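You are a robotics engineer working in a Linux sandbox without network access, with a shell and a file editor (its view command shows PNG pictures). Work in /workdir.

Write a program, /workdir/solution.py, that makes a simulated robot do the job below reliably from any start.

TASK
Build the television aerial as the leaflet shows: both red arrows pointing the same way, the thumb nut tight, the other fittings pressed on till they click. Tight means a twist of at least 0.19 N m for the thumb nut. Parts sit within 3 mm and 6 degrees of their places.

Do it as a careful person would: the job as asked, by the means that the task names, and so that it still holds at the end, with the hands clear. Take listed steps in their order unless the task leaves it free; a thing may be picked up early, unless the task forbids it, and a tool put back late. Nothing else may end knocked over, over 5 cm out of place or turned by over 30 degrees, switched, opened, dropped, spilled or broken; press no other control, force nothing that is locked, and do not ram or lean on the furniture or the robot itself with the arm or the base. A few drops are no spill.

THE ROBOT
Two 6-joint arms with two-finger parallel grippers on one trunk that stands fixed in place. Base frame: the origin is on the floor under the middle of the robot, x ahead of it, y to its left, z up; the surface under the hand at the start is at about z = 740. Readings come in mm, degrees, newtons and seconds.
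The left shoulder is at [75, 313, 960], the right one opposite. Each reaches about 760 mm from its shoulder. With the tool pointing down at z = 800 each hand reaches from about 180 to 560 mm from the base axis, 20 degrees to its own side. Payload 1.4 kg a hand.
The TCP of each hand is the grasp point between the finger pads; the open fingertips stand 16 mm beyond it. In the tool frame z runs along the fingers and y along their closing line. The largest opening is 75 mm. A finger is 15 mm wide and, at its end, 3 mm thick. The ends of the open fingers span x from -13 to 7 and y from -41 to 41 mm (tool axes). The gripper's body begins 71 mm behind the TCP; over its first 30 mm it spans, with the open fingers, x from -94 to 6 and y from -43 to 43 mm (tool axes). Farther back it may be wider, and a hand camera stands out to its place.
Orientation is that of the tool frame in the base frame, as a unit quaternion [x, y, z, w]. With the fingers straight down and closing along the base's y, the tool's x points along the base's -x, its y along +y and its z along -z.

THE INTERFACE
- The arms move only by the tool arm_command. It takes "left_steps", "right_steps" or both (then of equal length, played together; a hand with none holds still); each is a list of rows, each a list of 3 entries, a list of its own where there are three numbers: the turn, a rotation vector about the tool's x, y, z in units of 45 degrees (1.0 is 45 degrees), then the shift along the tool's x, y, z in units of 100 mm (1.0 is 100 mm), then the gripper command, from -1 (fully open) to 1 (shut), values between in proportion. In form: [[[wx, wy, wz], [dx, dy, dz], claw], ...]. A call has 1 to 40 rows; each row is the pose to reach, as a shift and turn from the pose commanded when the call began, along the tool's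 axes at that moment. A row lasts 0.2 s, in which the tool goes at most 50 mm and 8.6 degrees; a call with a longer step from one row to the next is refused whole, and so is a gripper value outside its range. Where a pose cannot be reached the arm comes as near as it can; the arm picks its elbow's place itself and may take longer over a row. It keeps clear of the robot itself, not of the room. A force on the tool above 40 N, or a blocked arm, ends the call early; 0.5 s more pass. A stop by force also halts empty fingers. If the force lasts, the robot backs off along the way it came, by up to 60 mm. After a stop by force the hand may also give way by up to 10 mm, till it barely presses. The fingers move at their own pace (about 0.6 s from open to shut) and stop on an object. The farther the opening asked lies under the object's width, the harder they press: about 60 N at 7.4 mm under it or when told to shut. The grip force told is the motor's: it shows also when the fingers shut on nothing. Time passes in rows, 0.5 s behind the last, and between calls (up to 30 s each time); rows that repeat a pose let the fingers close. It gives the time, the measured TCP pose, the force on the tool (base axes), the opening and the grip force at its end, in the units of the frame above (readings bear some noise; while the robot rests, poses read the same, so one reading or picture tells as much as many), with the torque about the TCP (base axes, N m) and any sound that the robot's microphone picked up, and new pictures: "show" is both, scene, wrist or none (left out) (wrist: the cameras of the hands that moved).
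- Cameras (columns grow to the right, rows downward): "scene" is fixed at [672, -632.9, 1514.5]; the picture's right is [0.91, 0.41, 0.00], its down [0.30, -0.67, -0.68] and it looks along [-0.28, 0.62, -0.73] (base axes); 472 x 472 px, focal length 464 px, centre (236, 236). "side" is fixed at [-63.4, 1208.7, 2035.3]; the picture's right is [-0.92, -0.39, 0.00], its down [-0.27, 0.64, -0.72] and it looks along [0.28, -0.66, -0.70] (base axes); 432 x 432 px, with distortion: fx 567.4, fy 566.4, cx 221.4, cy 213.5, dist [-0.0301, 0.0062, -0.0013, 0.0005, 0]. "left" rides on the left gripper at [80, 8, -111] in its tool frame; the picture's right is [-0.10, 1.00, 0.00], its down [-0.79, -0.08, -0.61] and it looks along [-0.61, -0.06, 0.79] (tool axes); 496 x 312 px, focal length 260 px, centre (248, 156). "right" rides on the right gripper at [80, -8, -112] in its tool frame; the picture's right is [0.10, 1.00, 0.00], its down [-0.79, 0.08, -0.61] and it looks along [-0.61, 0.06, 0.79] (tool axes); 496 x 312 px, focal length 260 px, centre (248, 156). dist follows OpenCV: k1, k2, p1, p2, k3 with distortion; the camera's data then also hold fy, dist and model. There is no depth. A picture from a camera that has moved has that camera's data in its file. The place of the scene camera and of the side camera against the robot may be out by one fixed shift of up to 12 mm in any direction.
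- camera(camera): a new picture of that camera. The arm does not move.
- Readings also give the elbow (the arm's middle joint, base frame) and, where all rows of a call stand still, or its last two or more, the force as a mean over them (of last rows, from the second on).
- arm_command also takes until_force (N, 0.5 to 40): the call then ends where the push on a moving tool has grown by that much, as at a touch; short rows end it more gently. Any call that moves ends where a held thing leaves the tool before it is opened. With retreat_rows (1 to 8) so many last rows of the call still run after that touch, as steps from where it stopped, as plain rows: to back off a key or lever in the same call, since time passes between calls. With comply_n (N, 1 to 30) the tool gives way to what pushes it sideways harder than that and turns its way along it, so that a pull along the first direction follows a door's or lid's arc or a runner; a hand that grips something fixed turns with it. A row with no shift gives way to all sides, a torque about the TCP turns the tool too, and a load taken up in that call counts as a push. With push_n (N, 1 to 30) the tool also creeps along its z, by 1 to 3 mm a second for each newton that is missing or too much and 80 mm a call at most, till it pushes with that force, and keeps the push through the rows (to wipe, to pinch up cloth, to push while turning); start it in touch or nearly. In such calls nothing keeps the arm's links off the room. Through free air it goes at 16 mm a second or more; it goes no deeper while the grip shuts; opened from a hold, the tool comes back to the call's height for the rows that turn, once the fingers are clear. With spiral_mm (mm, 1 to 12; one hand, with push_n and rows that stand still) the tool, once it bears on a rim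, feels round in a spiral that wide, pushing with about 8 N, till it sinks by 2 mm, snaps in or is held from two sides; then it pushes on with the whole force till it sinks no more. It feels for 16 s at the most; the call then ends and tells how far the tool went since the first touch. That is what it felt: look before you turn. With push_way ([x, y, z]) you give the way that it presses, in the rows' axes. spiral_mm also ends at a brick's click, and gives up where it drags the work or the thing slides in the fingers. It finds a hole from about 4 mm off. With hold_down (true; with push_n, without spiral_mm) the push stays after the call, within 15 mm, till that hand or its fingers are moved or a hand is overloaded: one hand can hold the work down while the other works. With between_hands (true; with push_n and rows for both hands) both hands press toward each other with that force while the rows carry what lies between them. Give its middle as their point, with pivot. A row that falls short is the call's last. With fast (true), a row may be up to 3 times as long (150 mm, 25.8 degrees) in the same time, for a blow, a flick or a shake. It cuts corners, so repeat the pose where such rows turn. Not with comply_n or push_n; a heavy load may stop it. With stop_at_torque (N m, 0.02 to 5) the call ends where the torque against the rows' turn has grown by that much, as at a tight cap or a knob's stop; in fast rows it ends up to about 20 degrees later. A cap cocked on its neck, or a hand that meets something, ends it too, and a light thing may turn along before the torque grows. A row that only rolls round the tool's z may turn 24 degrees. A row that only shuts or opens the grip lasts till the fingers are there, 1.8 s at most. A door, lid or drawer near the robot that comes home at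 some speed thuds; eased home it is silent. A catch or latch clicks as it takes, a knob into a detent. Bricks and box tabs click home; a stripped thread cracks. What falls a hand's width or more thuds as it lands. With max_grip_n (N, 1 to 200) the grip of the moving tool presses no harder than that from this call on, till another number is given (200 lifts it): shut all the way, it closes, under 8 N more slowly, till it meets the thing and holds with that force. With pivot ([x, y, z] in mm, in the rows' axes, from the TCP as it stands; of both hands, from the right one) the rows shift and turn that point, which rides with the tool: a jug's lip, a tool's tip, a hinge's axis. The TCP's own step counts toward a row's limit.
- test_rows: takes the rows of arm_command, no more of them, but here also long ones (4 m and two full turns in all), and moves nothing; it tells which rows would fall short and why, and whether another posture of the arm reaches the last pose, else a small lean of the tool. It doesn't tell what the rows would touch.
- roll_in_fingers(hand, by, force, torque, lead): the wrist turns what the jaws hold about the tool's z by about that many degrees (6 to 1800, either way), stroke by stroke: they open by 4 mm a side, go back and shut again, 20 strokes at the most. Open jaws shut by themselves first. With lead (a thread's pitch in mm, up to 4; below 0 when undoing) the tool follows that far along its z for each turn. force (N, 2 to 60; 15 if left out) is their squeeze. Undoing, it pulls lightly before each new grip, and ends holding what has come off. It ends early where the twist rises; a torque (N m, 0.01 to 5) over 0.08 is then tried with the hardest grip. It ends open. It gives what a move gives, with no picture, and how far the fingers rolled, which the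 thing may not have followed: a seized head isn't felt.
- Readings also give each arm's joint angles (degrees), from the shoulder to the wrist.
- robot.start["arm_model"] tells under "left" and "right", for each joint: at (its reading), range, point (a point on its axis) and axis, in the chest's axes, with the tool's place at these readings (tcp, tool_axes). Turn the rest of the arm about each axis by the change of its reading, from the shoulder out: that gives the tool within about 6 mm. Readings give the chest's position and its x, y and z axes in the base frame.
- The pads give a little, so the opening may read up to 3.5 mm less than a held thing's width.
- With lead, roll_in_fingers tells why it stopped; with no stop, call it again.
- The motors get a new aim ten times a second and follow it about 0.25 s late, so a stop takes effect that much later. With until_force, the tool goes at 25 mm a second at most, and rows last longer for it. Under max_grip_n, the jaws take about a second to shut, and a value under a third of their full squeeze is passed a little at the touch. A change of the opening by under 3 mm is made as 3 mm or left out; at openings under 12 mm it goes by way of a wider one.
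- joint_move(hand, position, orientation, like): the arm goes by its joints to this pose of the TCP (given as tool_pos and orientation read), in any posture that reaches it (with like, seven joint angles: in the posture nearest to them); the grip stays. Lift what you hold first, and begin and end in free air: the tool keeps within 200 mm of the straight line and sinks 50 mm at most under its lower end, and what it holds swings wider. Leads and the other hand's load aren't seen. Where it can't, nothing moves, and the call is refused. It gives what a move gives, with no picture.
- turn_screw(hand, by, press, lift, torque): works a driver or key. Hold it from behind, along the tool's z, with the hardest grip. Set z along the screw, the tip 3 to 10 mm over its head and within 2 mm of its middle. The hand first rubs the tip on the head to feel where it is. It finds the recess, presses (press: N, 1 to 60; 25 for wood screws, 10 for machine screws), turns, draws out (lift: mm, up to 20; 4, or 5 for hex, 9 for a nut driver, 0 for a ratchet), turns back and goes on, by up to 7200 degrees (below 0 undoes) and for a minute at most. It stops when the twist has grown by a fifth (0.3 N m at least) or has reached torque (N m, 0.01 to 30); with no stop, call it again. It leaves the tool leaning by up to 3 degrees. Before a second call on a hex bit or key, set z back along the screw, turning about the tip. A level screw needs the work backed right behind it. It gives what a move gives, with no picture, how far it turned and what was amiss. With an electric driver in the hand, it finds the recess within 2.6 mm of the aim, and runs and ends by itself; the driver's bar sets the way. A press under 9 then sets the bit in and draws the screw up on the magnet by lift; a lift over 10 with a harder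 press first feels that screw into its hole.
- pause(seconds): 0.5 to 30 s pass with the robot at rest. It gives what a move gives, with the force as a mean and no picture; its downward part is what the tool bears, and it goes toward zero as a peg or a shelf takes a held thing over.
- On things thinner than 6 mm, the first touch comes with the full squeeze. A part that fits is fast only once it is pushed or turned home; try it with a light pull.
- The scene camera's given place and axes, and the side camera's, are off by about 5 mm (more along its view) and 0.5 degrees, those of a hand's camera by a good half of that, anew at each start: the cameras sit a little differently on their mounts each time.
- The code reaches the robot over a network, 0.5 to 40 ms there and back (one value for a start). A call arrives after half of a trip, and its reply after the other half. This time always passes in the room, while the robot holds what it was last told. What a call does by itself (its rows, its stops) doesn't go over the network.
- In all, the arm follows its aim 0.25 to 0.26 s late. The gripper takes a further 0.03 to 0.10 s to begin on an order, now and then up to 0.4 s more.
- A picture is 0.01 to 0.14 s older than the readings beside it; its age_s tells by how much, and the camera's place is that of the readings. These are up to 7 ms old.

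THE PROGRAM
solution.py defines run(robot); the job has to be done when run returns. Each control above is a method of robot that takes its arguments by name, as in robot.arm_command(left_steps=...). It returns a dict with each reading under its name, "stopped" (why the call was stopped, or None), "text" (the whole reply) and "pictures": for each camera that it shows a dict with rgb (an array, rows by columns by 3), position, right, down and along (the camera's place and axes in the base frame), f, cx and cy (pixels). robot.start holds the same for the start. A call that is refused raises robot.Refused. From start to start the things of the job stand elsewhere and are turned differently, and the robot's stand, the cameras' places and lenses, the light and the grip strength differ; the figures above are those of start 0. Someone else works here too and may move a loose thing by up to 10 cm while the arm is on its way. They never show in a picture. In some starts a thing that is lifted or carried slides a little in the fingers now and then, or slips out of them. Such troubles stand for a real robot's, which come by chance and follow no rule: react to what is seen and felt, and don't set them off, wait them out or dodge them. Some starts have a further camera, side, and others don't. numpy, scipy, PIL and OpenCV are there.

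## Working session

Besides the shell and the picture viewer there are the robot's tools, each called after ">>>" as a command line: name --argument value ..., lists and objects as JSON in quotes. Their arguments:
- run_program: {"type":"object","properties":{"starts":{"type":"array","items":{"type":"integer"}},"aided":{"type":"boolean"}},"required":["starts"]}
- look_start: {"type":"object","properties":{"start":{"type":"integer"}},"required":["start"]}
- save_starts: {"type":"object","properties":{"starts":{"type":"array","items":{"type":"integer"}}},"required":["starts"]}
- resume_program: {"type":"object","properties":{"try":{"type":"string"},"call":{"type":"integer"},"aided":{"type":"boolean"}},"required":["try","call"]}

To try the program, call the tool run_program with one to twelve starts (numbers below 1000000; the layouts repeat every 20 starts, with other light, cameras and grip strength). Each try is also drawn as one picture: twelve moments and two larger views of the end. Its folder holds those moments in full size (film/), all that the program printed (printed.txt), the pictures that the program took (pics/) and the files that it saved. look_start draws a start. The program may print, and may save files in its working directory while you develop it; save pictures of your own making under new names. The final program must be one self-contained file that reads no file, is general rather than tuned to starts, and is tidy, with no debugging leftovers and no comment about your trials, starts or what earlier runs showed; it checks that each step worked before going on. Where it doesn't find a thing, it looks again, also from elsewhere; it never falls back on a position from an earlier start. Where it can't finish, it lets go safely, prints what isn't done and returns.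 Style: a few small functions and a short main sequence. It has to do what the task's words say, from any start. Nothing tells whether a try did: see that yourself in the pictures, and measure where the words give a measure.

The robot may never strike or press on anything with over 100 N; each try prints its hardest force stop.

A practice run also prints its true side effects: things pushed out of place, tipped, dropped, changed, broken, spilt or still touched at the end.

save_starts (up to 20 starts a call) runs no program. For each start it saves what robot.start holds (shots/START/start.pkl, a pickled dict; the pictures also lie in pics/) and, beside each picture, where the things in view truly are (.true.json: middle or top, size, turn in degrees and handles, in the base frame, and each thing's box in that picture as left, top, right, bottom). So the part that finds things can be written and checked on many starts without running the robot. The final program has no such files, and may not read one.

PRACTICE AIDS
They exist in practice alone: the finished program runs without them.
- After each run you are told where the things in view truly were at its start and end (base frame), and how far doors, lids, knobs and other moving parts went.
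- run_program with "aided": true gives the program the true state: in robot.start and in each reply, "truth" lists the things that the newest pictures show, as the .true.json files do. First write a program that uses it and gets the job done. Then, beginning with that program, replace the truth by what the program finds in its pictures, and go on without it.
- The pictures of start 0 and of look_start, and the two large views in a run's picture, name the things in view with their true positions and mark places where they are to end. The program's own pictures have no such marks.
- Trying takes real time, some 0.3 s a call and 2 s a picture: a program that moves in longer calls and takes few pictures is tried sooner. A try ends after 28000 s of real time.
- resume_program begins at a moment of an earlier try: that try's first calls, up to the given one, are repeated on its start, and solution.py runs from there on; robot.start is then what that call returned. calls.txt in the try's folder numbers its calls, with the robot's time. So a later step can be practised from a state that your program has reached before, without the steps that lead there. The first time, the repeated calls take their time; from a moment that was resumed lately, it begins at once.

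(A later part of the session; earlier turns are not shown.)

```bash
cd /workdir && cat src/75_find.py src/60_world.py
```

```text
# ---------------------------------------------------------------- finding things

CELL = 4.0
FOUND = .52


def grid(low, high):
    return np.stack(np.meshgrid(*(np.arange(a, b, CELL) for a, b in zip(low[:2], high[:2])), [0], indexing='ij'), -1)[:, :, 0]


def overhead(views, images, points):
    """The pictures, or maps made of them, read off at a grid of points."""
    total = weight = 0
    for view, image in zip(views, images):
        Q = apply(inv(view.camera), points)
        uv = view.pixels(Q).astype('f4')
        w = (cv2.remap(view.free, uv, None, cv2.INTER_NEAREST) * (300 / norm(Q)) ** 3)[..., None]
        total, weight = total + w * cv2.remap(image, uv, None, cv2.INTER_LINEAR).reshape(*uv.shape[:2], -1), weight + w
    return (total / (weight + .03)).astype('f4')


def footprint(half, yaw):
    """A filter that weighs the inside of a turned rectangle against a band round it."""
    band = 8 + .4 * min(min(half), 30)
    span = np.arange(-np.ceil((norm(half) + band + 4) / CELL), np.ceil((norm(half) + band + 4) / CELL) + 1) * CELL
    points = np.stack(np.meshgrid(span, span, indexing='ij'), -1) @ turn(Z, yaw)[:2, :2]
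    beyond = (np.abs(points) - half).max(-1)
    inside, outside = np.clip(-beyond / CELL, 0, 1), (beyond > 4) & (beyond < 4 + band)
    return inside / inside.sum() - .8 * outside / outside.sum()


def yaws_of(part, rest, fine):
    """The turns about the upright that make a resting part look different, in steps of `fine` mm at its ends."""
    upright = abs(rest[2, 2]) > .9
    period = 360 / len(part.turns) if upright else 360
    count = period / np.degrees(fine / norm(apply(rest, part.shape.boxes)[..., :2]).max())
    return np.linspace(0, period, 1 if period < 20 else int(np.clip(count, period / 20, period / 3)), endpoint=False)


def patches(world, part, views, area, rests):
    """Places in an area where the pictures have a part's colour and size, the likeliest first.
    Gives each with the resting poses that suit it."""
    size = norm(part.body - part.middle)[0]
    points = grid(area[0] - size - 20, area[1] + size + 20)
    points[..., 2] = world.ground(points)
    for view in views:
        view.free = world.recall(view).uncovered()
    colours = [likeness(cv2.GaussianBlur(view.image, (0, 0), .8) / view.arm.white, part.colours) for view in views]
    pale = part.colours[0][2] > 1.5
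    busy = overhead(views, [view.corners() for view in views], points + 6 * Z)[..., 0] if pale else None
    poses, scores = [], []
    for rest in rests:
        corners = apply(rest, part.body)
        low, high = corners.min(0), corners.max(0)
        levels = np.linspace(low[2], high[2], 2 * int((high - low)[2] / 30) + 3)[1::2]
        solid = np.min([overhead(views, colours, points + z * Z) for z in levels], 0)[..., 0]
        for yaw in yaws_of(part, rest, 14):
            score = cv2.filter2D(solid, -1, footprint(high[:2], yaw), borderType=cv2.BORDER_CONSTANT)
            poses.append((rest, yaw))
            scores.append((score + .12 * solid) * busy if pale else score)
    scores = np.array(scores) * ((points[..., :2] > area[0]) & (points[..., :2] < area[1])).all(-1)
    best = scores.max(0)
    peaks = np.argwhere((best == cv2.dilate(best, np.ones((9, 9)))) & (best > .3 * best.max()))
    for i, j in sorted(peaks, key=lambda k: -best[tuple(k)])[:8 if size < 60 else 2]:
        near = scores[:, max(i - 1, 0):i + 2, max(j - 1, 0):j + 2].max((1, 2))
        yield points[i, j], [pose for pose, score in zip(poses, near) if score > .85 * best[i, j] or size < 60]


def seeing(views, part, pose):
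    """The views that show a part in some pose, the best first."""
    def merit(view):
        return len(view.outline(part.shape, inv(view.camera) @ pose)[0])
    merits = [merit(view) for view in views]
    return [views[k] for k in np.argsort(merits)[::-1] if merits[k] > max(12, .5 * max(merits))]


def laid(world, part, view, C, rest):
    """A pose that was seen by a camera, moved along the line of sight till the part rests."""
    pose = view.camera @ C
    middle, eye = apply(pose, part.middle), view.camera[:3, 3]
    height = world.ground(middle) + apply(rest, part.middle)[2]
    middle = eye + (middle - eye) * (height - eye[2]) / (middle[2] - eye[2])
    return shift(*middle[:2], world.ground(middle)) @ turn(Z, yaw_of(pose @ inv(rest))) @ rest


def guesses(world, part, view, place, poses):
    """The resting poses near a place whose outlines match a picture best."""
    back, radius = inv(view.camera), 14 * view.f / norm(place - view.camera[:3, 3])
    reach = norm(part.shape.boxes - part.middle).max()

    def tried(rest, yaw):
        return (*view.slide(part.shape, back @ shift(place) @ turn(Z, yaw) @ rest, radius), rest, yaw)

    found = []
    for rest in part.rests + part.leans:
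        coarse = sorted((tried(r, yaw) for r, yaw in poses if r is rest), key=lambda t: -t[0])
        for first in [t for k, t in enumerate(coarse[:4]) if all(abs((t[3] - u[3] + 180) % 360 - 180) > 45 for u in coarse[:k])]:
            steps = np.degrees(np.array([-7, -3.5, 3.5, 7]) / reach) * (len(coarse) > 1 or reach > 60)
            found.append(max([first] + [tried(rest, first[3] + step) for step in steps if step], key=lambda t: t[0]))
    return [(score, laid(world, part, view, C, rest)) for score, C, rest, _ in found]


def doubt(part, pose, level, height, tilt, yaw):
    """The covariance of a part's pose from deviations of its middle and of its turn, in the room's axes."""
    return spread(level, level, height, tilt, tilt, yaw, about=shift(part.middle) @ frame(pose[:3, :3].T))


def hue_match(world, part, views):
    """How far the pictures have the part's colour where it is thought to be, and red where its arrow is."""
    inner = part.middle + .5 * (part.body - part.middle)
    shares = []
    for points, colours in ((inner, part.colours), ([part.arrow] if part.arrow else [], [PAINT['red']])):
        seen = []
        for view in views if len(points) else ():
            C = inv(world.refresh(view).camera) @ world.where(part)
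            ok = view.in_sight(part.shape if points is not inner else Shape(), C, np.array(points), part.shape)
            seen += list(likeness(view.colours(view.pixels(apply(C, points))[None])[0] / view.arm.white, colours)[ok])
        unseen = 0 if points is inner and part.base else .7 if len(points) else 1
        shares.append(np.mean(seen) / .4 if seen else unseen)
    return np.interp(min(shares), (0, .25, 1), (.3, .7, 1))


def has_room(world, part):
    """Whether a part's middle lies outside the leaflet and the things whose places are sure."""
    sure = [other for other in world.known() if part not in other.lineage() and (other.sought or other.fitted)]
    middle, axes, half = as_boxes(np.r_[world.fence, world.boxes(sure)])
    return not (np.abs((world.middle(part) - middle)[:, None] @ axes)[:, 0] < half + 2).all(1).any()


class Fit:
    """A part fitted to pictures from a first pose, with the state of the world that follows from it."""

    def __init__(self, world, part, views, pose, sigmas):
        before = world.snapshot()
        world.put(part, pose, doubt(part, pose, *sigmas))
        quality, n, odds = np.array([(*world.track(view, part, .4), world.right_way_round(view, part)) for view in views]).T
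        self.quality = quality @ n / (n.sum() + 1e-6) * hue_match(world, part, views) * (not part.base or has_room(world, part))
        self.quality *= 1 if part.last is None else np.interp(norm((world.middle(part) - part.last)[:2]), (150, 350), (1, .8))
        self.odds = odds.sum()
        self.merit = (self.quality - .35) * n.sum() ** .4 * (1 + .05 * pose[2, 2] - .01 * sigmas[2]) * 1.5 ** min(0, self.odds)
        self.views, self.sigmas, self.pose, self.after = views, sigmas, part.pose, world.snapshot()
        world.go_back(before)


def leaning(part, pose):
    """A flat pose, and those like it in which a part is propped up on one side."""
    middle = apply(pose, part.middle)
    level = [axis for axis in pose[:3, :3].T if abs(axis[2]) < .5]
    for axis, angle in [(X, 0), *itertools.product(level, (-22, 22))]:
        M = turn(axis, angle) @ shift(-middle) @ pose
        lowest = apply(M, part.shape.boxes)[..., 2].min()
        if -lowest < middle[2] - apply(pose, part.body)[:, 2].min() + 8:
            yield shift(middle + 1.5 * Z) @ M


def flat(part, pose):
    """Whether a pose is as good as one in which a part rests."""
    return min(np.ptp(part.body @ (M[2, :3] - rest[2, :3])) for M in pose @ part.turns for rest in part.rests) < 5


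def twins(part, pose):
    """Poses in which a part looks much the same, but for its arrow or its hole."""
    axes = [Z] if part.arrow else [Y] if part.cues or part.name == 'lid' else []
    return [part.flipped(pose, axis) for axis in axes]


def find(world, part, views, area, rests=None, level=4, first=(), least=FOUND):
    """Searches an area, given by two corners, for a part in some pictures, trying the poses `first` too.
    Books the best fit and gives it, if it is good."""
    def ranked(more):
        return sorted(fits + more, key=lambda fit: -fit.merit * (fit.quality > least))

    world.forget(part)
    found, fits = [], []
    for place, poses in patches(world, part, views, np.array(area), rests or part.rests + part.leans):
        for view in seeing(views, part, shift(place) @ turn(Z, poses[0][1]) @ poses[0][0])[:1]:
            here = sorted(guesses(world, part, view, place, poses), key=lambda guess: -guess[0])
            found += [(score * .95 ** k, pose) for k, (score, pose) in enumerate(here)]
    found.sort(key=lambda guess: -guess[0])
    for pose in [*first] + [pose for score, pose in found[:12] if score > .5 * found[0][0]]:
        shown = views if len(views) < 4 else seeing(views, part, pose)[:3]
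        if shown:
            fits = ranked([Fit(world, part, shown, pose, (level, .25, .3, 3) if flat(part, pose) else (level, 3, 10, 6))])
    if not fits:
        return None
    if part.base and not rests and fits[0].quality < (.85 if part.cues else .6):
        propped = [Fit(world, part, fit.views, pose, (level, 3, 10, 6)) for fit in fits[:3] for pose in leaning(part, fit.pose)]
        fits = ranked([fit for fit in propped if not flat(part, fit.pose)])
    best = fits[0]
    fits = ranked([Fit(world, part, best.views, pose, best.sigmas) for pose in twins(part, best.pose)])
    best = fits[0]
    rivals = [fit.merit for fit in fits if min(apart(best.pose @ M, fit.pose)[1] for M in part.turns) > 45]
    best.lead = best.merit / max(rivals + [.01])
    if best.quality < least:
        return None
    world.go_back(best.after)
    return best


# ---------------------------------------------------------------- where things are

PLAY = .13
BEAM = Shape().box(400, 880, 780, 852, x=-47, see=0)
TRUNK = as_boxes(np.array([cuboid((-100, -448, 775), (162, 448, 859)), cuboid((-100, -85, 850), (110, 85, 1500))]))
BENCH = Shape().box(1000, 2400, TABLE - 50, TABLE, x=600, see=0)


class World:
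    """A Kalman filter over the arms' joint errors, the cameras' mounts and the poses of the parts."""

    def __init__(self, robot):
        self.robot, self.parts, self.area, self.fence = robot, make_kit(), None, np.zeros((0, 8, 3))
        self.arms = [Arm(robot, hand, 33 * k) for k, hand in enumerate(SIDE)]
        for k, part in enumerate(self.parts.values()):
            part.state = 66 + 6 * k
        self.P = np.zeros((66 + 6 * len(self.parts),) * 2)
        for arm in self.arms:
            k = slice(arm.state, arm.state + 33)
            self.P[k, k] = np.diag(np.r_[[PLAY] * 6, 1, 1, 1, 3, 3, 3.5, .4 * SAG + .02, [.25] * 6, [15] * 3,
                                         3, 3, 4, np.radians([.3] * 3)] ** 2)
            usual = inverse(arm.hand, pointing((350, 250 * SIDE[arm.hand], 820)))
            self.correct(self.swing(arm, usual, arm.frames(usual)[6])[:3], np.eye(3) / 5 ** 2, np.zeros(3))

    def reset(self, k, covariance):
        self.P[k:k + 6] = self.P[:, k:k + 6] = 0
        self.P[k:k + 6, k:k + 6] = covariance

    def loosen(self, part, covariance):
        self.P[part.state:part.state + 6, part.state:part.state + 6] += covariance

    def jostle(self, slid, turned):
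        """After a touch the foot may have slid and turned, and the boom may have swung in its play."""
        self.loosen(self.parts['foot'], spread(slid, slid, 0, 0, 0, turned))
        if self.parts['boom'].fitted:
            self.loosen(self.parts['boom'], spread(.2, .2, .05, .2, .2, .6 if self.parts['nut'].fitted else 1.5))

    def put(self, part, pose, covariance, holder=None):
        part.pose, part.holder = pose, holder
        self.reset(part.state, covariance)

    def known(self):
        return [part for part in self.parts.values()
                if all(link.pose is not None for link in part.lineage() if isinstance(link, Part))]

    def where(self, thing):
        if isinstance(thing, Arm):
            return thing.tool
        return self.where(thing.holder) @ thing.pose if thing.holder else thing.pose

    def middle(self, part):
        return apply(self.where(part), part.middle)

    def forget(self, part):
        """Strikes a part off the map. The hands still keep out of the room that it may have been moved or fallen to."""
        if part.pose is not None:
            corners = self.boxes(self.group(part)).reshape(-1, 3)
            low, high = corners.min(0) - (90, 90, 0), corners.max(0) + (90, 90, 0)
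            if part.holder:
                low[2], high[2], part.last = TABLE, BOARD + 50, self.middle(part)
            part.shadow = cuboid(low, high)
        part.pose = part.holder = None

    def group(self, root):
        """The parts that move with a part or an arm."""
        return [part for part in self.known() if root in part.lineage()]

    def ground(self, points):
        """The height of what a thing would lie on: the table, a board or the foot."""
        z = np.full(np.shape(points)[:-1], TABLE)
        for part in self.known():
            if part.seat is None and not part.holder:
                inside = (np.abs(apply(inv(part.pose), points))[..., :2] < part.body.max(0)[:2]).all(-1)
                z = np.where(inside, TABLE + part.body[:, 2].max(), z)
        return z

    def boxes(self, parts, back=np.eye(4)):
        return np.concatenate([np.zeros((0, 8, 3))] + [apply(back @ self.where(part), part.shape.boxes) for part in parts])

    def swing(self, arm, read, pose):
        """How a pose that rides on a hand changes with the state."""
        J, back = np.zeros((6, len(self.P))), inv(pose)
        joints = np.transpose([adjoint(back @ F)[:, 3 + a] for F, a in zip(arm.frames(read + arm.error(read)), JOINT_AXES)])
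        J[:, arm.state:arm.state + 24] = np.radians(np.tile(joints, 4)) * arm.causes(read).ravel()
        J[:3, arm.state + 24:arm.state + 27] = back[:3, :3]
        return J

    def sensitivity(self, view, part):
        """How a part's pose, as a camera saw it, changes with the state."""
        pose, k = self.where(part), view.arm.state
        J = -self.swing(view.arm, view.read, pose)
        J[:, k + 27:k + 33] = -adjoint(inv(pose) @ view.camera)
        for link in part.lineage():
            if isinstance(link, Arm):
                J += self.swing(link, link.read, pose)
            else:
                J[:, link.state:link.state + 6] = adjoint(inv(pose) @ self.where(link))
        return J

    def correct(self, J, H, g):
        """Takes in a measurement given by its information H and its pull g."""
        K = self.P @ J.T @ np.linalg.inv(np.eye(len(H)) + H @ J @ self.P @ J.T)
        self.P -= K @ H @ J @ self.P
        self.P = (self.P + self.P.T) / 2
        d = K @ g
        for arm in self.arms:
            errors, origin, mount = np.split(d[arm.state:arm.state + 33], [24, 27])
            arm.errors, arm.origin = arm.errors + errors.reshape(4, 6), arm.origin + origin
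            arm.mount = arm.mount @ step(mount)
        for part in self.known():
            part.pose = part.pose @ step(d[part.state:part.state + 6])

    def age(self, arm):
        """An arm's play changes as it travels."""
        keep, k = np.exp(-arm.travel / 40), slice(arm.state, arm.state + 6)
        arm.errors[0], arm.travel = arm.errors[0] * keep, 0.0
        self.P[k] *= keep
        self.P[:, k] *= keep
        self.P[k, k] += np.eye(6) * PLAY ** 2 * (1 - keep ** 2)

    def obstacles(self, arm, without=(), now=False):
        """What an arm has to keep clear of, with the other arm at rest or where it is now."""
        bodies = [BENCH.boxes, BEAM.boxes, self.fence]
        bodies += [[part.shadow] for part in self.parts.values() if part.sought and part.pose is None and part.shadow is not None]
        for other in self.arms:
            if other is not arm:
                hand = np.array([cuboid(B.min(0), B.max(0)) for B in self.hand(other)])
                bodies.append(self.bodies(other, other.q if now else rest(other.hand), hand))
        loose = [part for part in self.known() if part not in without and part.holder not in self.arms]
        return as_boxes(np.concatenate(bodies + [self.boxes(loose)]))

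    def bodies(self, arm, q, hand=None):
        frames = arm.frames(q)
        hand = self.hand(arm) if hand is None else hand
        return np.r_[apply(frames[6], hand), [apply(frames[3], WRIST), apply(frames[2], FOREARM)]]

    def room(self, arm, q, hand, boxes):
        """The least gap between an arm in a posture and the things round it, the robot itself included."""
        F = chain(arm.hand, q - arm.error(q))
        own = as_boxes(np.array([apply(F[0], POST), apply(F[1], UPPER_ARM)]))
        own = [np.concatenate(pair) for pair in zip(own, TRUNK)]
        return min(separation(self.bodies(arm, q, hand), boxes), 2 * separation(apply(F[6], hand[:10]), own) + 3)

    def hand(self, arm):
        return np.r_[hand_bodies(arm.width), self.boxes(self.group(arm), inv(arm.tool))]

    # ------------------------------------------------------------ seeing

    def picture(self, arm):
        pictures = arm.reply.pop('pictures', None) or {}
        if arm.hand not in pictures:
            pictures = self.robot.camera(camera=arm.hand)['pictures']
        view = View(pictures[arm.hand])
        view.arm, view.read, view.hand = arm, arm.read, hand_shape(arm.width)
        for each in self.arms:
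            self.age(each)
        arm.view = view
        return self.refresh(view)

    def recall(self, view):
        """Goes back to an earlier picture, when the arm's play was another."""
        if view is not view.arm.view:
            view.arm.view, view.arm.travel = view, np.inf
            self.age(view.arm)
        return self.refresh(view)

    def snapshot(self):
        return (self.P.copy(), [(arm.errors.copy(), arm.origin, arm.mount, arm.view) for arm in self.arms],
                [(part.pose, part.holder) for part in self.parts.values()])

    def go_back(self, snapshot):
        self.P = snapshot[0].copy()
        for arm, (errors, *others) in zip(self.arms, snapshot[1]):
            arm.errors, arm.origin, arm.mount, arm.view = errors.copy(), *others
        for part, (pose, holder) in zip(self.parts.values(), snapshot[2]):
            part.pose, part.holder = pose, holder

    def refresh(self, view):
        """Works out anew where the camera is and what stands in its way."""
        arm = view.arm
        view.camera = arm.tool_at(view.read) @ arm.mount
        view.screens, back = [], inv(view.camera)
        view.screen(view.hand, inv(arm.mount), 1.2)
        view.screen(BEAM, back, 4)
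        for part in self.known():
            view.screen(part.shape, back @ self.where(part), .5 if part.seat is not None else -1.5)
        return view

    def measure(self, view, shape, C0, J, slack=1.0):
        """Fits a shape that is expected at C0. Gives the fit's quality, its size and its correction."""
        S = J @ self.P @ J.T * slack ** 2 + spread(.15, .15, .15, .1, .1, .1)
        points, normals, _ = view.outline(shape, C0)
        if len(points) < 12:
            return 0, 0, None
        G = view.jacobian(C0, points, normals)
        doubt, start = np.sqrt(((G @ S) * G).sum(1).mean()), C0
        if doubt > 2:
            axis, rolls = unit(apply(C0, points).mean(0)), np.arange(-8, 9, 2) if doubt > 6 else [0]
            start = max((view.slide(shape, turn(axis, roll) @ C0, 3 * doubt) for roll in rolls), key=lambda s: s[0])[1]
        prior = np.linalg.inv(S * 2)
        C, H, quality, n = view.fit(shape, C0, prior, (7, 4, 3, 2) if doubt > 2 else (4, 2.5, 2), start)
        sight = points.mean(0) - inv(C)[:3, 3]
        width = view.pixels(apply(C, points)).std(0).mean()
        blur = spread(.15, .15, .2 + .3 * norm(sight) / width, .15, .15, .15, about=shift(points.mean(0)) @ aligning(Z, unit(sight)))
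        floor = np.linalg.inv(np.eye(6) + H @ blur)
        return quality, n, (J, floor @ H, floor @ (H + prior) @ gap(C0, C))

    def track(self, view, part, least=.5, slack=1.0):
        """Corrects the state by what a picture shows of a part. Gives the share of its outline
        that was found, and the number of points looked for."""
        self.recall(view)
        quality, n, correction = self.measure(view, part.shape, inv(view.camera) @ self.where(part),
                                              self.sensitivity(view, part), slack)
        if n < 12:
            return 0, 0
        if quality > least:
            self.correct(*correction)
            self.refresh(view)
        return quality, n

    def right_way_round(self, view, part):
        """Log odds from a picture that a part lies as it is thought to, and not with its ends swapped."""
        C = inv(self.refresh(view).camera) @ self.where(part)
        return sum(view.marked(part.shape, C, *cue) - view.marked(part.shape, part.flipped(C), *cue) for cue in part.cues)

    def find_mount(self, view):
        """The fingers in the picture tell how the camera sits on the hand."""
        arm, J = view.arm, np.zeros((6, len(self.P)))
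        J[:, arm.state + 27:arm.state + 33] = -adjoint(arm.mount)
        prior = np.linalg.inv(J @ self.P @ J.T * 2 + spread(.2, .2, .2, .1, .1, .1))
        screens, view.screens = view.screens, []
        C, H, quality, n = view.fit(view.hand, inv(arm.mount), prior, (12, 8, 5, 3, 2))
        if quality > .4:
            floor = np.linalg.inv(np.eye(6) + H @ spread(.3, .3, .3, .15, .15, .15))
            self.correct(J, floor @ H, floor @ (H + prior) @ gap(inv(arm.mount), C))
        self.refresh(view)
        return quality
```

```bash
cd /workdir && cat src/30_parts.py; cat mk; cat exp/r1.py | head -150
```

```text
# ---------------------------------------------------------------- the kit

STUDS = dict(reflector=-178, dipole=-128, red=-82, orange=-46, yellow=46, green=81, blue=116, purple=151, white=186)
ROD_LENGTHS = dict(red=171, orange=161, yellow=151, green=141, blue=131, purple=121, white=111)
ORDER = ('mast', 'knob', 'boom', 'washer', 'nut', 'dipole', 'reflector', 'lid', *ROD_LENGTHS)
SHINY = .2
PAD = np.array([1, 0, 10.])


def foot_shape():
    top = 28.3
    S = Shape().box(200, 120, 1.3, top, r=30).box(204, 123.8, 0, 1.3, r=32).mark(rect(25.2, 16, top))
    half = [[31.5, 9.4, top], [61.5, 9.4, top], [61.5, 23.7, top]]
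    S.mark(half + [[86.5, 0, top]] + [[x, -y, z] for x, y, z in half[::-1]])
    return S.loft(ring(5.7, top, -62, -15), ring(5.7, 38.2, -62, -15), ring(4.1, 39.2, -62, -15))


def boom_shape():
    S = Shape().box(390, 21.9, 1.2, 12, x=3, r=3.5).mark(rect(14.6, 10.7, 12))
    S.box(386, 20, 0, 1.2, x=3, see=0).mark([[18.7, 6.9, 12], [33.7, 0, 12], [18.7, -6.9, 12]])
    for x in STUDS.values():
        S.loft(rect(5.6, 9.5, 12, x), rect(5.6, 9.5, 17.4, x), rect(4, 7.9, 18.4, x))
    return S


def mast_shape():
    return Shape().box(24.4, 15.5, 0, 109.5).box(13.6, 9.7, 109.5, 120).disc(5.5, 120, 133.5, see=.4)


def rod_shape(length):
    S = Shape().box(14, 20, 0, 24).mark(rect(7, 11, 0), -Z, .7)
    seam = rect(14, 20, 7)
    for a, b in zip(seam, np.roll(seam, -1, 0)):
        side = unit((a + b) * [1, 1, 0])[None]
        S.add(a[None], b[None], side, side, .25, True)
    for s in (1, -1):
        S.bar(4.5, (0, 10 * s, 13), (0, length / 2 * s, 13), skip=(0,), see=SHINY)
    return S


def dipole_shape():
    S = Shape().box(35.6, 48, 0, 23.6, solid=False).box(35.6, 48, 0, 15, see=0)
    S.mark(rect(30.1, 42.4, 23.6)).mark(rect(22.2, 33, 16))
    for s in (1, -1):
        S.box(2.8, 48, 0, 23.6, x=16.4 * s, see=0).box(35.6, 2.8, 0, 23.6, y=22.6 * s, see=0)
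        S.disc(5.8, 16, 17.9, y=10.1 * s, skip=(0,)).bar(4.5, (-8, 108 * s, 15), (8, 108 * s, 15), see=0)
        for x in (-11.4, 11.4):
            S.bar(4.5, (x, 24 * s, 15), (x, 102 * s, 15), skip=(0, 1), see=SHINY)
    return S


def reflector_shape():
    S = Shape().box(13.5, 23.4, 0, 15.3).box(9.2, 14.8, 15.3, 97.6)
    for z in (11.6, 34, 56, 78):
        S.bar(3.8, (0, -106, z), (0, 106, z), skip=(0, 1), see=SHINY)
    for y in (-103.8, 103.8):
        S.bar(3.2, (0, y, 11.6), (0, y, 78), skip=(0, 1), see=SHINY)
    return S


def lid_shape():
    return Shape().box(35.7, 47.8, 6.2, 13, r=2).box(29, 41, 0, 6.2, see=.3)


def washer_shape():
    return Shape().disc(25, 0, 4.6).mark(ring(6, 4.6))


def nut_shape():
    return Shape().disc(26.1, 4, 14).disc(14, 0, 4, see=0).mark(ring(12, 14)).mark(ring(5.3, 14), see=.5)


def knob_shape():
    return Shape().loft(ring(23.5, 0), ring(23.5, 11.3), ring(21.1, 16), skip=(1,)).mark(ring(6.5, 0), -Z)


def fittings_board_shape():
    S = Shape().box(290, 220, 0, 8).box(39.8, 49.5, 8, 22, -55, 80.3)
    for y in (50, -10, -70):
        S.box(5, 5, 8, 12.5, -115, y, see=0)
    return S


def rod_board_shape():
    S = Shape().box(290.6, 180.5, 0, 8)
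    for x in range(-126, 127, 42):
        S.box(5.6, 9.5, 8, 12.5, x, see=0)
    return S


def cues_of(name):
    """Marks that tell a part's ends apart, as points on the mark, points beside it and the normal of their face."""
    def across(x, *levels):
        return np.array([[x, y, z] for y in np.linspace(-7, 7, 12) for z in levels])

    if name in ROD_LENGTHS:
        hole = (rect(2.5, 6, 0, r=1), np.r_[rect(10.4, 15.4, 0, r=2), rect(10.4, 6, 0)], -Z)
        return [hole] + [(across(7 * s, 7), across(7 * s, 5.5, 8.5), s * X) for s in (1, -1)]
    return dict(knob=[(ring(3, 0), ring(12, 0), -Z)], nut=[(ring(8.6, 14), ring(18, 14), Z)]).get(name, [])


def grips(point, yaw, width, pitches, price=0, short=0):
    """Ways to hold a part by a point: the tool's pose in the part's frame, the width held and a price."""
    return [(pointing(point, yaw, pitch) @ shift(-PAD - short * Z), width, price) for pitch in pitches]


def shallow(z, yaw, width, pitches):
    """Ways to hold a flat part with the fingertips no lower than z."""
    return [way for pitch in pitches for way in grips(
        (0, 0, z + 5.75 * (np.cos(np.radians(pitch)) + abs(np.sin(np.radians(pitch))))), yaw, width, [pitch], (pitch / width * 5) ** 2)]


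def by_the_ends(z, width, pitches, x=0, yaw=0, short=3.3):
    """Ways to hold a part that lies on its side by its top and its bottom."""
    return [(shift(x, 0, z) @ turn(X, side) @ grip, *rest)
            for side in (90, -90) for grip, *rest in grips((0, 0, 0), yaw, width, pitches, 5, short)]


def by_the_bars(part, pose):
    """Makeshift ways to take a part, as it now lies, by one of its bars."""
    ways = []
    for middle, axes, half in zip(*as_boxes(apply(pose, part.shape.boxes))):
        axis, count = axes[:, half.argmax()], int(half.max() / 14) + 1
        if 1.5 < half.min() and np.median(half) < 2.5 and half.max() > 20 and abs(axis[2]) < .5:
            heading = turn(Z, np.degrees(np.arctan2(axis[1], axis[0]))) @ turn(Y, -np.degrees(np.arcsin(axis[2])))
            ways += [(inv(pose) @ shift(middle + along * axis) @ heading @ turn(X, lean) @ grip, *rest)
                     for along in np.linspace(9 - half.max(), half.max() - 9, min(count, 3)) for lean in (-15, 0, 15)
                     for yaw in (0, 180) for grip, *rest in grips((0, 0, 0), yaw, 2 * half.min(), (-20, 5, 30), 60, 2)]
    return ways


def ways_to_hold(name):
    across, along, every, upright = 0, 90, range(-170, 181, 10), range(-30, 61, 10)
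    if name in ROD_LENGTHS:
        corners = [a * s for a in (0, 15, 30, 39, 48, 57, 66, 114, 123, 132, 141, 150, 165) for s in (1, -1)][1:]
        return (grips((0, 0, 13), along, 14, upright) + grips((0, 0, 13), across, 20, corners, 25, 9.6)
                + by_the_ends(12, 24, (50, 56, 65, 77, 90, 103, 115, 124, 130)))
    return dict(
        boom=shallow(2.7, across, 22, range(-20, 41, 10)) + shallow(2.7, 180, 22, range(-20, 41, 10))
        + [(pointing((0, 0, 9.3 + abs(lean) / 10), yaw, pitch, lean) @ shift(-PAD), 22, 20 + 3 * abs(lean))
           for yaw in (0, 180) for pitch in (0, 12) for lean in (-14, -7, 7, 14)]
        + [way for x in (-24, 24) for yaw in (0, 180) for way in by_the_ends(6, 12, (-15, 0, 15, 30), x, yaw, 7.5)],
        mast=grips((0, 0, 92), across, 15.6, every) + grips((0, 0, 92), along, 24.6, every)
        + grips((0, 0, 96), across, 15.6, every, 12, 3) + grips((0, 0, 60), across, 15.6, every, 8)
        + grips((0, 0, 60), along, 24.6, every, 8),
        dipole=grips((0, 0, 11), along, 35.6, upright),
        reflector=grips((0, 0, 82), along, 9.6, upright) + grips((0, 0, 90), across, 15, upright)
        + grips((0, 0, 90), across, 15, every, 20, 2),
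        lid=shallow(7, along, 35.7, range(-20, 41, 10)) + shallow(7, across, 47.8, range(-20, 41, 10))
        + grips((0, 0, 9), along, 35.7, every, 30) + grips((0, 0, 9), across, 47.8, every, 30),
        washer=shallow(.8, across, 25, (0, -8, 8, 16, 24, 32)),
        nut=grips((0, 0, 10), across, 26.3, range(-10, 31, 10)) + grips((0, 0, 9), across, 26.3, every, 20, 2)
        + by_the_ends(7, 14, [0]),
        knob=shallow(4.5, across, 23.2, range(-30, 41, 10)) + grips((0, 0, 8), across, 23.2, every, 10, 2)
        + by_the_ends(8, 16, [0])).get(name, [])


# Colours as shares of the table's, each with the range of brightness that it is seen in.
GREY, BLACK, WOOD = ((.62, .65, .7), .25, .82), ((.15, .14, .13), 0, .3), ((.65, .48, .34), .2, .75)
PAINT = dict(red=((.81, .26, .23), .1, .8), orange=((.97, .51, .17), .15, .9), yellow=((1.05, .89, .27), .2, 1.2),
             green=((.3, .56, .29), .08, .7), blue=((.33, .45, .79), .12, .9), purple=((.45, .3, .62), .1, .8),
             white=((.94, .94, .93), .35, 1.6))


class Part:
    """A thing of the kit. Its pose is given in the frame of the arm or part that holds it, if there is one."""

    def __init__(self, name, shape, symmetry, colours, falls=(), body=0, arrow=None, tip=0, home=None):
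        self.name, self.shape, self.colours, self.arrow = name, shape, colours, arrow
        self.ways, self.cues, self.tip, self.home = ways_to_hold(name), cues_of(name), tip, home
        self.turns = np.array([turn(Z, a) for a in np.arange(symmetry) * 360 / symmetry])
        self.plain = .6 if name in ('dipole', 'reflector') else .85 if name in ROD_LENGTHS else 1
        self.body = shape.boxes[body]
        self.middle, self.top = self.body.mean(0), 17 if name == 'dipole' else shape.boxes[..., 2].max()
        self.rests = [self.resting(M) for M in (np.eye(4), *falls)]
        self.leans = [self.resting(turn(Y, angle)) for angle in (68, 112) if name in ROD_LENGTHS]
        self.pose = self.holder = self.state = self.last = self.shadow = self.leg = None
        self.fitted, self.sought, self.failures = False, False, []
        self.base, self.seat, self.depth, self.catch = None, None, 0, name not in ('boom', 'washer', 'nut')

    def resting(self, M):
        """The part turned by M, standing on z = 0 with its middle over the origin."""
        M = M @ shift(-self.middle)
        return shift(0, 0, -apply(M, self.shape.boxes)[..., 2].min()) @ M

    def flipped(self, pose, axis=Y):
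        return pose @ shift(self.middle) @ turn(axis, 180) @ shift(-self.middle)

    def place(self):
        """Where the part belongs, in the frame of the foot."""
        return self.base.place() @ self.seat if self.base else np.eye(4)

    def lineage(self):
        return [self] + (self.holder.lineage() if isinstance(self.holder, Part) else [self.holder] if self.holder else [])


def make_kit():
    SIDEWAYS, FORWARD, OVER = turn(X, 90), turn(Y, 90), turn(X, 180)
    parts = [
        Part('foot', foot_shape(), 1, [GREY, PAINT['red']], arrow=(58, 0, 28.4)),
        Part('fittings board', fittings_board_shape(), 1, [WOOD]),
        Part('rod board', rod_board_shape(), 2, [WOOD]),
        Part('boom', boom_shape(), 1, [GREY, PAINT['red']], (SIDEWAYS, inv(SIDEWAYS), OVER), arrow=(23.7, 0, 12.1), tip=42),
        Part('dipole', dipole_shape(), 2, [BLACK, PAINT['green']], (OVER, FORWARD), home=shift(40, 0, 8)),
        Part('mast', mast_shape(), 2, [BLACK], (SIDEWAYS, FORWARD), home=shift(-55, 80.3, 8) @ turn(Z, 90)),
        Part('reflector', reflector_shape(), 2, [BLACK], (FORWARD,), body=1, home=shift(120, 0, 8)),
        Part('knob', knob_shape(), 24, [((.25, .56, .58), .1, .9)], (SIDEWAYS, OVER), tip=20),
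        Part('lid', lid_shape(), 2, [((.43, .44, .48), .1, .62)], (OVER, SIDEWAYS, FORWARD)),
        Part('nut', nut_shape(), 24, [((.28, .28, .29), 0, .45), PAINT['yellow']], (OVER, SIDEWAYS), tip=20),
        Part('washer', washer_shape(), 24, [((.86, .88, .91), .4, 3)])]
    parts += [Part(name, rod_shape(length), 2, [PAINT[name]], (FORWARD, OVER), tip=15)
              for name, length in ROD_LENGTHS.items()]
    kit = {part.name: part for part in parts}
    places = [('mast', 'foot', (0, 0, 8.3), 20), ('knob', 'foot', (-62, -15, 28.5), 10.5), ('boom', 'mast', (0, 0, 109.5), 11),
              ('washer', 'boom', (0, 0, 12), 11.3), ('nut', 'boom', (0, 0, 16.6), 7.4), ('lid', 'dipole', (0, 0, 20.2), 3.4)]
    for name, base, seat, depth in places + [(name, 'boom', (x, 0, 12), 6.4) for name, x in STUDS.items()]:
        kit[name].base, kit[name].seat, kit[name].depth = kit[base], shift(seat), depth
    return kit
#!/bin/bash
# mk [exp]: builds solution.py
cd /workdir
if [ -n "$1" ]; then cat src/[1-8]*.py exp/common.py $(for e in "$@"; do echo exp/$e.py; done) > solution.py; else cat src/*.py > solution.py; fi
python -c "import ast;ast.parse(open('solution.py').read())"
def run(robot):
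    try:
        w,tag=restore(robot); K=w.parts
        steps=[('survey',lambda:survey(w))]+[(n,lambda n=n:persist(w,K[n],move)) for n in ORDER]; steps.insert(2,('foot',lambda:persist(w,K['foot'],bring_foot)))
        names=[s[0] for s in steps]
        for n,f in steps[names.index(tag)+1 if tag else 0:names.index(LAST)+1]: f(); save(w,n)
        if 'after' in globals(): after(w)
        stand_clear(w)
    except Exception as e: globals()['T0']+=100; say(''.join(l for l in traceback.format_exc().splitlines(True) if '^^' not in l)); print(repr(e))
    finally: dump()
LAST='white'
```

```bash
cd /workdir && cat exp/dbg.py; cat rp; cat tools/show.py | head -40; grep -n "def marked" -A22 src/40_view.py
```

```text
import time,traceback
W=[None]
def now(): return max(a.reply['t'] for a in W[0].arms)
D=np.array([1,1,1,57.3,57.3,57.3])
OUT=[]
import resource,signal
def _alarm(*a): raise TimeoutError('wall clock')
if not globals().get('LOUD'):
    try: resource.setrlimit(resource.RLIMIT_DATA,(1300<<20,1300<<20)); signal.signal(signal.SIGALRM,_alarm); signal.alarm(2700)
    except Exception as e: print('no guard',e)
T0=time.time()
def say(*a):
    if time.time()-T0>2700: raise TimeoutError('wall clock')
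    OUT.append(' '.join(map(str,('%6.1f'%now(),*a))))
    if not globals().get('LOUD'): open('log.txt','a').write(OUT[-1]+'\n')
    if globals().get('LOUD'): print(OUT[-1],flush=True)
TAPE=[]
class Recorder:
    def __init__(s,robot): s.robot=robot; s.start=robot.start; s.Refused=robot.Refused; s.note('start',{},robot.start)
    def note(s,name,k,r):
        c=dict(r); c['pictures']={n:{**p,'rgb':cv2.imencode('.png',p['rgb'])[1]} for n,p in (r.get('pictures') or {}).items() if n in SIDE}
        TAPE.append((name,k,c)); return r
    def __getattr__(s,name): return lambda **k:s.note(name,k,getattr(s.robot,name)(**k))
def dump():
    if globals().get('LOUD'): return
    print('rss %d MB cpu %d s wall %d s'%(resource.getrusage(0).ru_maxrss>>10,time.process_time(),time.time()-T0))
    pickle.dump(TAPE,open('tape.pkl','wb')); open('log.txt','w').write('\n'.join(OUT)+'\n')
    pickle.dump(LOG,open('log.pkl','wb'))
TH={}
_take=Arm.take
def _tk(self,reply):
    TH.update(truths(reply)); r=_take(self,reply)
    x=[l for l in reply['text'].split('\n') if l.startswith('heard')]
    if W[0] and (reply.get('stopped') or x or 'out of reach' in reply['text']): say('   !',self.hand,reply.get('stopped'),x,'out of reach' in reply['text'],self.force,self.width)
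    return r
Arm.take=_tk
def centre(w,p):
    B=p.shape.boxes.reshape(-1,3); return apply(w.where(p),(B.min(0)+B.max(0))/2)
def tru(n):
    t=TH.get(n); return t and 'T(%d %d %d y%d t%d z%d)'%(*t['centre'],t['yaw'],t['tilt'],t['foot_top_z'][0])
def est(w,p):
    if p not in w.known(): return p.name+':none'
    M=w.where(p); return '%s(%d %d %d y%d t%d)'%(p.name,*np.rint(centre(w,p)),round(yaw_of(M)),round(np.degrees(np.arccos(np.clip(M[2,2],-1,1)))))
def wrap(name,after=None,before=None):
    f=globals()[name]
    def g(*a,**k):
        if before: before(*a,**k)
        t=time.process_time(); r=f(*a,**k); g.cpu=time.process_time()-t
        if after: after(r,*a,**k)
        return r
    globals()[name]=g
QS=[]
_track=World.track
def _tr(self,view,part,*a,**k):
    r=_track(self,view,part,*a,**k); QS.append((part.name[:4],r[0])); return r
World.track=_tr
_pic=World.picture
def _pc(self,arm):
    v=_pic(self,arm); QS.clear(); keep(v,'',poses={p.name:self.where(p) for p in self.known()},white=arm.white); LOG[-1]['rgb']=cv2.imencode('.png',v.rgb)[1]; return v
World.picture=_pc
def stamp():
    w=W[0]
    if LOG and w:
        a=w.arms[LOG[-1]['hand']=='right']; LOG[-1].update(after={p.name:w.where(p) for p in w.known()},cam2=a.tool@a.mount,mount=a.mount)
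_c2=Arm.call
def _call2(self,*a,**k):
    if LOG and 'after' not in LOG[-1]: stamp()
    return _c2(self,*a,**k)
Arm.call=_call2
def qs(): return '#%d '%(len(LOG)-1)+' '.join('%s%.2f'%q for q in dict(QS).items() if q[1] and q[0] not in('fitt','rod '))
def seat_of(world,part):
    now=world.where(part); seat=min(world.where(part.base)@part.seat@part.turns,key=lambda M:apart(M,now)[1])
    return seat@turn(Z,yaw_of(inv(seat)@now)) if len(part.turns)>2 else seat
def err(w,p): return gap(seat_of(w,p),w.where(p))*D
wrap('survey',lambda r,w:say('survey',*[est(w,p) for p in w.parts.values()]))
wrap('examine',lambda r,w,p:say('examine',r,est(w,p),tru(p.name),'#%d'%(len(LOG)-1),FIT[0] and 'q%.2f lead%.2f odds%.1f n%d'%(FIT[0].quality,min(FIT[0].lead,9),FIT[0].odds,len(FIT[0].views))) or FIT.__setitem__(0,None))
FIT=[None]; wrap('find',lambda r,*a,**k:FIT.__setitem__(0,r))
REH=[0]
def _plan(R,w,p):
    r=R[0]
    if not REH[0] and r: say('plan',p.name,r.arm.hand,'final' if r.settled is None else ('stage',r.target[:3,3].round(),round(r.settled[2,2],1)),r.width,r.openings,r.arm.solve(w.where(p)@r.grip).round(),r.arm.solve(r.target@r.grip).round(),'cpu%.1f'%plan.cpu)
wrap('plan',_plan)
wrap('choose_place',lambda r,*a:(REH.__setitem__(0,0),say('place',a[-1],r,'cpu%.0f'%choose_place.cpu)),lambda *a:REH.__setitem__(0,1))
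wrap('recover',None,lambda w,p,t:say('TROUBLE',t,est(w,p),tru(p.name)))
wrap('holds_fast',lambda r,p:say('  fast',r,err(W[0],p),tru(p.name)))
wrap('twist',lambda r,w,a,g,y,l,**o:o.get('free',1) or say('  twist',round(y[0]),round(y[-1]),round(l,1),a.torque,a.force,tru('nut')))
wrap('confirm',lambda r,w,p:say('  confirm',r,qs(),err(w,p)))
wrap('see',lambda r,w,a,*p,**k:p and not a.load and say('  see',qs()))
wrap('see_load',lambda r,w,a,*p,**k:say('  load',qs(),gap(a.grip0,a.load.pose)*D,a.width))
wrap('take_hold',lambda r,w,a,p,g:(setattr(a,'grip0',p.pose),say('  hold',a.width,a.force,gap(inv(g),p.pose)*D)))
def rel(w,p):
    B=w.parts['boom'] if p.base.name in('boom','dipole') else w.parts['foot']; b=B.name
    if p.name not in TH or b not in TH: return ''
    return 'estErr',(centre(w,p)-centre(w,B)-np.subtract(TH[p.name]['centre'],TH[b]['centre'])).round(1)
_sl=see_load
def see_load(w,a,*o,**k):
    _sl(w,a,*o,**k)
    if o: OUT[-1]+=' '+str(rel(w,a.load)[1:])
wrap('hover',lambda r,w,p,g:say('  above',miss(w,p,g)*D,(p.holder.target-p.holder.q)))
wrap('wipe',lambda r,w,p,*x:say('  wiped',err(w,p),p.holder.force),lambda w,p,*x:say('  rim',err(w,p),p.holder.force,tru(p.name)))
wrap('tamp',lambda r,w,p:say('  tamped',r,err(w,p),tru(p.name)))
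if globals().get('LOUD'):
    _fo=Arm.follow; Arm.follow=lambda *a,**k:_fo(*a,**k) or True
wrap('enter',lambda r,w,p,*a:say('  entered',err(w,p),p.holder.force))
wrap('press',lambda r,a,*x:say('  pressed',r,a.load and err(W[0],a.load)))
wrap('fit_on',lambda r,w,p,*l:say('SITS',est(w,p),tru(p.name),err(w,p)))
wrap('slide_foot',lambda r,w,path,a,g,*x:say('slid',a.hand,path[0],path[-1],'slant%d'%np.degrees(np.arccos(-g[2,2])),est(w,w.parts['foot']),tru('foot')))
def save(w,tag=''):
    S=dict(P=w.P,area=w.area,fence=w.fence,tag=tag,TH=TH,arms=[{k:v for k,v in vars(a).items() if k not in('robot','reply','view','load')} for a in w.arms],
           parts={n:(p.pose,p.last,getattr(p.holder,'name',None),p.fitted) for n,p in w.parts.items()})
    say('SAVED',tag,'call',len(TAPE)-1)
    if not globals().get('LOUD'): pickle.dump(S,open('state_%.1f.pkl'%now(),'wb'))
def load_state(w,f):
    S=pickle.load(open(f,'rb')); w.P,w.area,w.fence=S['P'],S['area'],S['fence']; TH.update(S['TH'])
    for a,d in zip(w.arms,S['arms']): vars(a).update(d)
    for n,(pose,last,h,*f) in S['parts'].items(): p=w.parts[n]; p.pose,p.last,p.holder,p.fitted=pose,last,h and w.parts[h],f[0] if f else bool(h)
    return S['tag']
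def restore(robot):
    w=W[0]=World(robot if globals().get('LOUD') else Recorder(robot)); t=robot.start['t']
    if t<5: return w,None
    fs=[(abs(float(f.split('state_')[1][:-4])-t),f) for f in glob.glob('/workdir/runs/*/state_*.pkl')]
    fs=[(d+sum(abs(np.subtract(a['read'],b.read)).max() for a,b in zip(pickle.load(open(f,'rb'))['arms'],w.arms)),f) for d,f in fs if d<6]
    d,f=min(fs,key=lambda x:(round(x[0],1),[-ord(c) for c in x[1]])); print('restored',f,round(d,2))
    assert d<8
    reads=[a.read for a in w.arms]; tag=load_state(w,f)
    for a,q in zip(w.arms,reads): a.read=q
    return w,tag
#!/bin/bash
# rp pattern starts... : replays
p=$1; shift; export OMP_NUM_THREADS=1 OPENBLAS_NUM_THREADS=1
printf '%s\n' "$@" | xargs -P2 -I{} sh -c "python /workdir/tools/replay.py \$(echo {} | tr @ ' ') > /tmp/rp_{}.txt 2>&1"
for s in "$@"; do echo "== $s"; grep "$p\|END\|Error\|Trouble" /tmp/rp_$s.txt | grep -v '^  File\|^    [a-z~]' | sed 's/  */ /g; s/\[ /[/g' | cut -c1-${W:-150}; done
"""show.py start:part:idx,idx ... : crops with the outlines as they stood when each next picture was taken"""
exec(open('/workdir/tools/lib.py').read())
import sys
sys.path.insert(0,'/workdir/tools'); from replay import rdir
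K=make_kit(); ims=[]; sc=float(sys.argv[1]); n=int(sys.argv[2])
for arg in sys.argv[3:]:
    s,names,idx=arg.split(':'); L=pickle.load(open(rdir(s)+'/log.pkl','rb')); names=names.split(',')
    for i in map(int,idx.split(',')):
        r=dict(L[i]); r['rgb']=cv2.imdecode(r['rgb'],1); v=View(r); P=r.get('after') or r['poses']; cam=r.get('cam2',r['camera']); v.screen(hand_shape(r['width']),inv(r['mount']),1)
        items=[(K[m].shape,inv(cam)@P[m],((0,255,255),(255,255,0),(255,0,255))[k%3]) for k,m in enumerate(names) if m in P]
        for S,C,_ in items: v.screen(S,C,.3)
        c=v.pixels(apply(items[0][1],K[names[0]].middle)) if items and names[0] in P else v.size/2
        im=draw(v,items,sc,1.5,(c,(n,n)) if n else None); cv2.putText(im,'%s #%d'%(s,i),(3,12),0,.45,(255,255,255)); ims.append(im)
sheet(ims,min(len(ims),max(1,1250//ims[0].shape[1])))
155:    def marked(self, shape, C, inner, outer, normal):
156-        """Log odds that the picture has a mark at some points of a face, and not beside them."""
157-        sight = inv(C)[:3, 3] - inner.mean(0)
158-        if unit(sight) @ normal < .3 or self.in_sight(shape, C, np.r_[inner, outer]).mean() < .8:
159-            return 0
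160-        slack = np.linspace(-1.2, 1.2, 7)[:, None, None] * (Z - normal[2] * normal)
161-        a, b, c = (np.median(self.colours(self.pixels(apply(C, points + slack))), 1) for points in (inner, outer[::2], outer[1::2]))
162-        strength = (np.minimum(contrast(a - b), contrast(a - c)) * (((a - b) * (a - c)).sum(1) > 0) / (b.mean(-1) + 15)).max()
163-        faintest, weight = (.05, 1.5) if normal[2] else (.015, .4)
164-        return np.clip(np.log(strength / faintest + 1e-6), -weight, weight) * min(1, 200 / norm(sight)) ** 2
165-
166-    def white(self):
167-        """The colour of the table, as the brightest grey that fills much of the picture."""
168-        colours = self.image[:self.size[1] // 2].reshape(-1, 3)
169-        colours = colours[np.ptp(colours, axis=1) < .25 * colours.max(1)]
170-        order = np.argsort(colours.sum(1))
171-        return np.median(colours[order[int(.7 * len(order)):int(.95 * len(order))]], 0)
172-
173-    def corners(self):
174-        """How much each pixel has edges of two directions about it."""
175-        maps = np.array([cv2.GaussianBlur(M / np.float32(255), (0, 0), 4) for M in self.slopes()[:, 60:-60, 60:-60]])
176-        return np.sqrt((maps[:6] * maps[6:]).max(0))
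177-
```

```bash
cd /workdir && python tools/show.py 2.0 130 045_start39:knob:24,25,26,30,33,37,40,43 && echo ok
```

```text
ok
```

View /workdir/v/a.png

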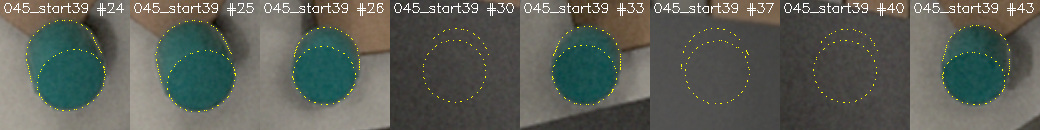

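```bash
cd /workdir && python tools/show.py 0.8 0 045_start39:knob:26,27,30,34,37,44 && echo ok; sed -n 1,110p src/40_view.py
```

```text
ok


# ---------------------------------------------------------------- pictures

def hidden(solids, eye, points, grow):
    """Which points lie behind one of the solids, each grown by a margin."""
    out = np.zeros(len(points), bool)
    for S in solids:
        a, b = S[:, :3] @ eye + S[:, 3] - grow, points @ S[:, :3].T + S[:, 3] - grow
        k = np.flatnonzero(~((a > 0) & (b > 0)).any(1))
        if len(k):
            t = a / (a - b[k] + 1e-12)
            out[k] |= np.where(a > 0, t, 0).max(1) < np.where(b[k] > 0, t, 1).min(1)
    return out


def contrast(change):
    """The strength of a change of colour; hue counts for more than brightness."""
    grey = change.mean(-1)
    return np.sqrt(grey ** 2 + 2 * ((change - grey[..., None]) ** 2).mean(-1))


def chroma(colours):
    light = colours.mean(-1, keepdims=True)
    return (colours - light) / (light + .04), light[..., 0]


def likeness(pixels, colours):
    """How near each pixel comes to one of some colours."""
    (hue, light), best = chroma(pixels), 0
    for colour, darkest, lightest in colours:
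        own = chroma(np.array(colour, 'f4'))[0]
        share = np.clip(hue @ own / (own @ own + 1e-6), .7, 1.35)
        off = norm(hue - share[..., None] * own) / (.025 + .09 * norm(own) + .02 / (light + .01))
        lit = np.clip((light - darkest) / .08 + .5 + (darkest == 0), 0, 1) * np.clip((lightest - light) / .1 + .5, 0, 1)
        best = np.maximum(best, np.exp(-.5 * off ** 2) * lit)
    return best.astype('f4')


class View:
    """One picture of a hand's camera. Poses named C are given in the camera's frame."""

    def __init__(self, picture):
        self.rgb = picture['rgb']
        self.image = cv2.GaussianBlur(self.rgb.astype('f4'), (0, 0), .6)
        self.f, self.centre = picture['f'], np.array([picture['cx'], picture['cy']]) - .5
        self.size = np.array(self.rgb.shape[1::-1])
        self.screens, self.slope_maps = [], None

    def pixels(self, Q):
        return self.centre + self.f * Q[..., :2] / np.maximum(Q[..., 2:], 1)

    def rays(self, uv):
        return np.concatenate([(uv - self.centre) / self.f, np.ones_like(uv[..., :1])], -1)

    def colours(self, uv):
        return cv2.remap(self.image, uv.astype('f4'), None, cv2.INTER_LINEAR, borderMode=cv2.BORDER_REPLICATE)

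    def in_sight(self, shape, C, points, clear=None):
        Q = apply(C, points)
        uv = self.pixels(Q)
        ok = (Q[:, 2] > 20) & (uv > 3).all(1) & (uv < self.size - 4).all(1)
        ok[ok] = ~hidden(shape.solids, inv(C)[:3, 3], points[ok], -.15)
        for other, back, grow, low, high in self.screens:
            k = ok & (uv > low).all(1) & (uv < high).all(1)
            if other is not shape and other is not clear and k.any():
                ok[k] = ~hidden(other.solids, back[:3, 3], apply(back, Q[k]), grow)
        return ok

    def screen(self, shape, C, grow):
        """Notes a shape as one that may hide others."""
        Q = apply(C, shape.boxes.reshape(-1, 3))
        low, high = self.pixels(Q).min(0) - 8, self.pixels(Q).max(0) + 8
        if (low < self.size).all() and (high > 0).all() and Q[:, 2].max() > 0:
            self.screens.append((shape, inv(C), grow, low, high))

    def outline(self, shape, C, pitch=3.0):
        """Points along the visible edges of a shape, the edges' normals in the picture, and their weights."""
        E = shape.edges
        sight = inv(C)[:3, 3] - (E[:, :3] + E[:, 3:6]) / 2
        f1, f2 = (unit(sight) * E[:, 6:9]).sum(1), (unit(sight) * E[:, 9:12]).sum(1)
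        k = np.flatnonzero(np.where(E[:, 12] > 0, np.maximum(f1, f2) > .03, (f1 > 0) != (f2 > 0)))
        length = norm(E[k, 3:6] - E[k, :3]) * self.f / np.maximum(norm(sight[k]), 100)
        ends = np.cumsum(length)
        at = np.arange(pitch / 2, ends[-1] if len(k) else 0, pitch)
        j = np.searchsorted(ends, at)
        rim = np.minimum(1.2 / length[j], .5)
        t, along = np.clip(1 - (ends[j] - at) / length[j], rim, 1 - rim), E[k[j], 3:6] - E[k[j], :3]
        points = E[k[j], :3] + t[:, None] * along
        Q = apply(C, points)
        tangent = self.pixels(Q + unit(along) @ C[:3, :3].T) - self.pixels(Q)
        ok = norm(tangent) * Q[:, 2] / self.f > .25
        ok[ok] = self.in_sight(shape, C, points[ok])
        return points[ok], unit(tangent[ok])[:, ::-1] * [1, -1], E[k[j][ok], 13]

    def edges(self, uv, normals, span):
        """Offsets and weights of the edges in the picture along each normal."""
        o, tangents = np.arange(-span - 1, span + 1.01, .5), normals[:, ::-1] * [1, -1]
        line = sum(self.colours(uv[:, None] + normals[:, None] * o[:, None] + k * tangents[:, None])
                   for k in (-1.2, 0, 1.2)) / 3
        G = contrast(line[:, 2:] - line[:, :-2]) / (1.2 + line[:, 1:-1].mean(-1) / 80)
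        a, b, c = G[:, :-2], G[:, 1:-1], G[:, 2:]
        offsets = o[2:-2] + .25 * np.clip((a - c) / np.minimum(a - 2 * b + c, -1e-6), -1, 1)
        weights = b ** 3 / (b ** 3 + 1.6 ** 3) * (.6 + .4 * b / (b.max(1, keepdims=True) + 1e-6))
        return offsets, weights * ((b > a) & (b >= c))

    def jacobian(self, C, points, normals):
        Q = apply(C, points)
        g = np.c_[normals, -(normals * Q[:, :2]).sum(1) / Q[:, 2]] * self.f / Q[:, 2:] @ C[:3, :3]
        return np.c_[g, np.cross(points, g)]
```

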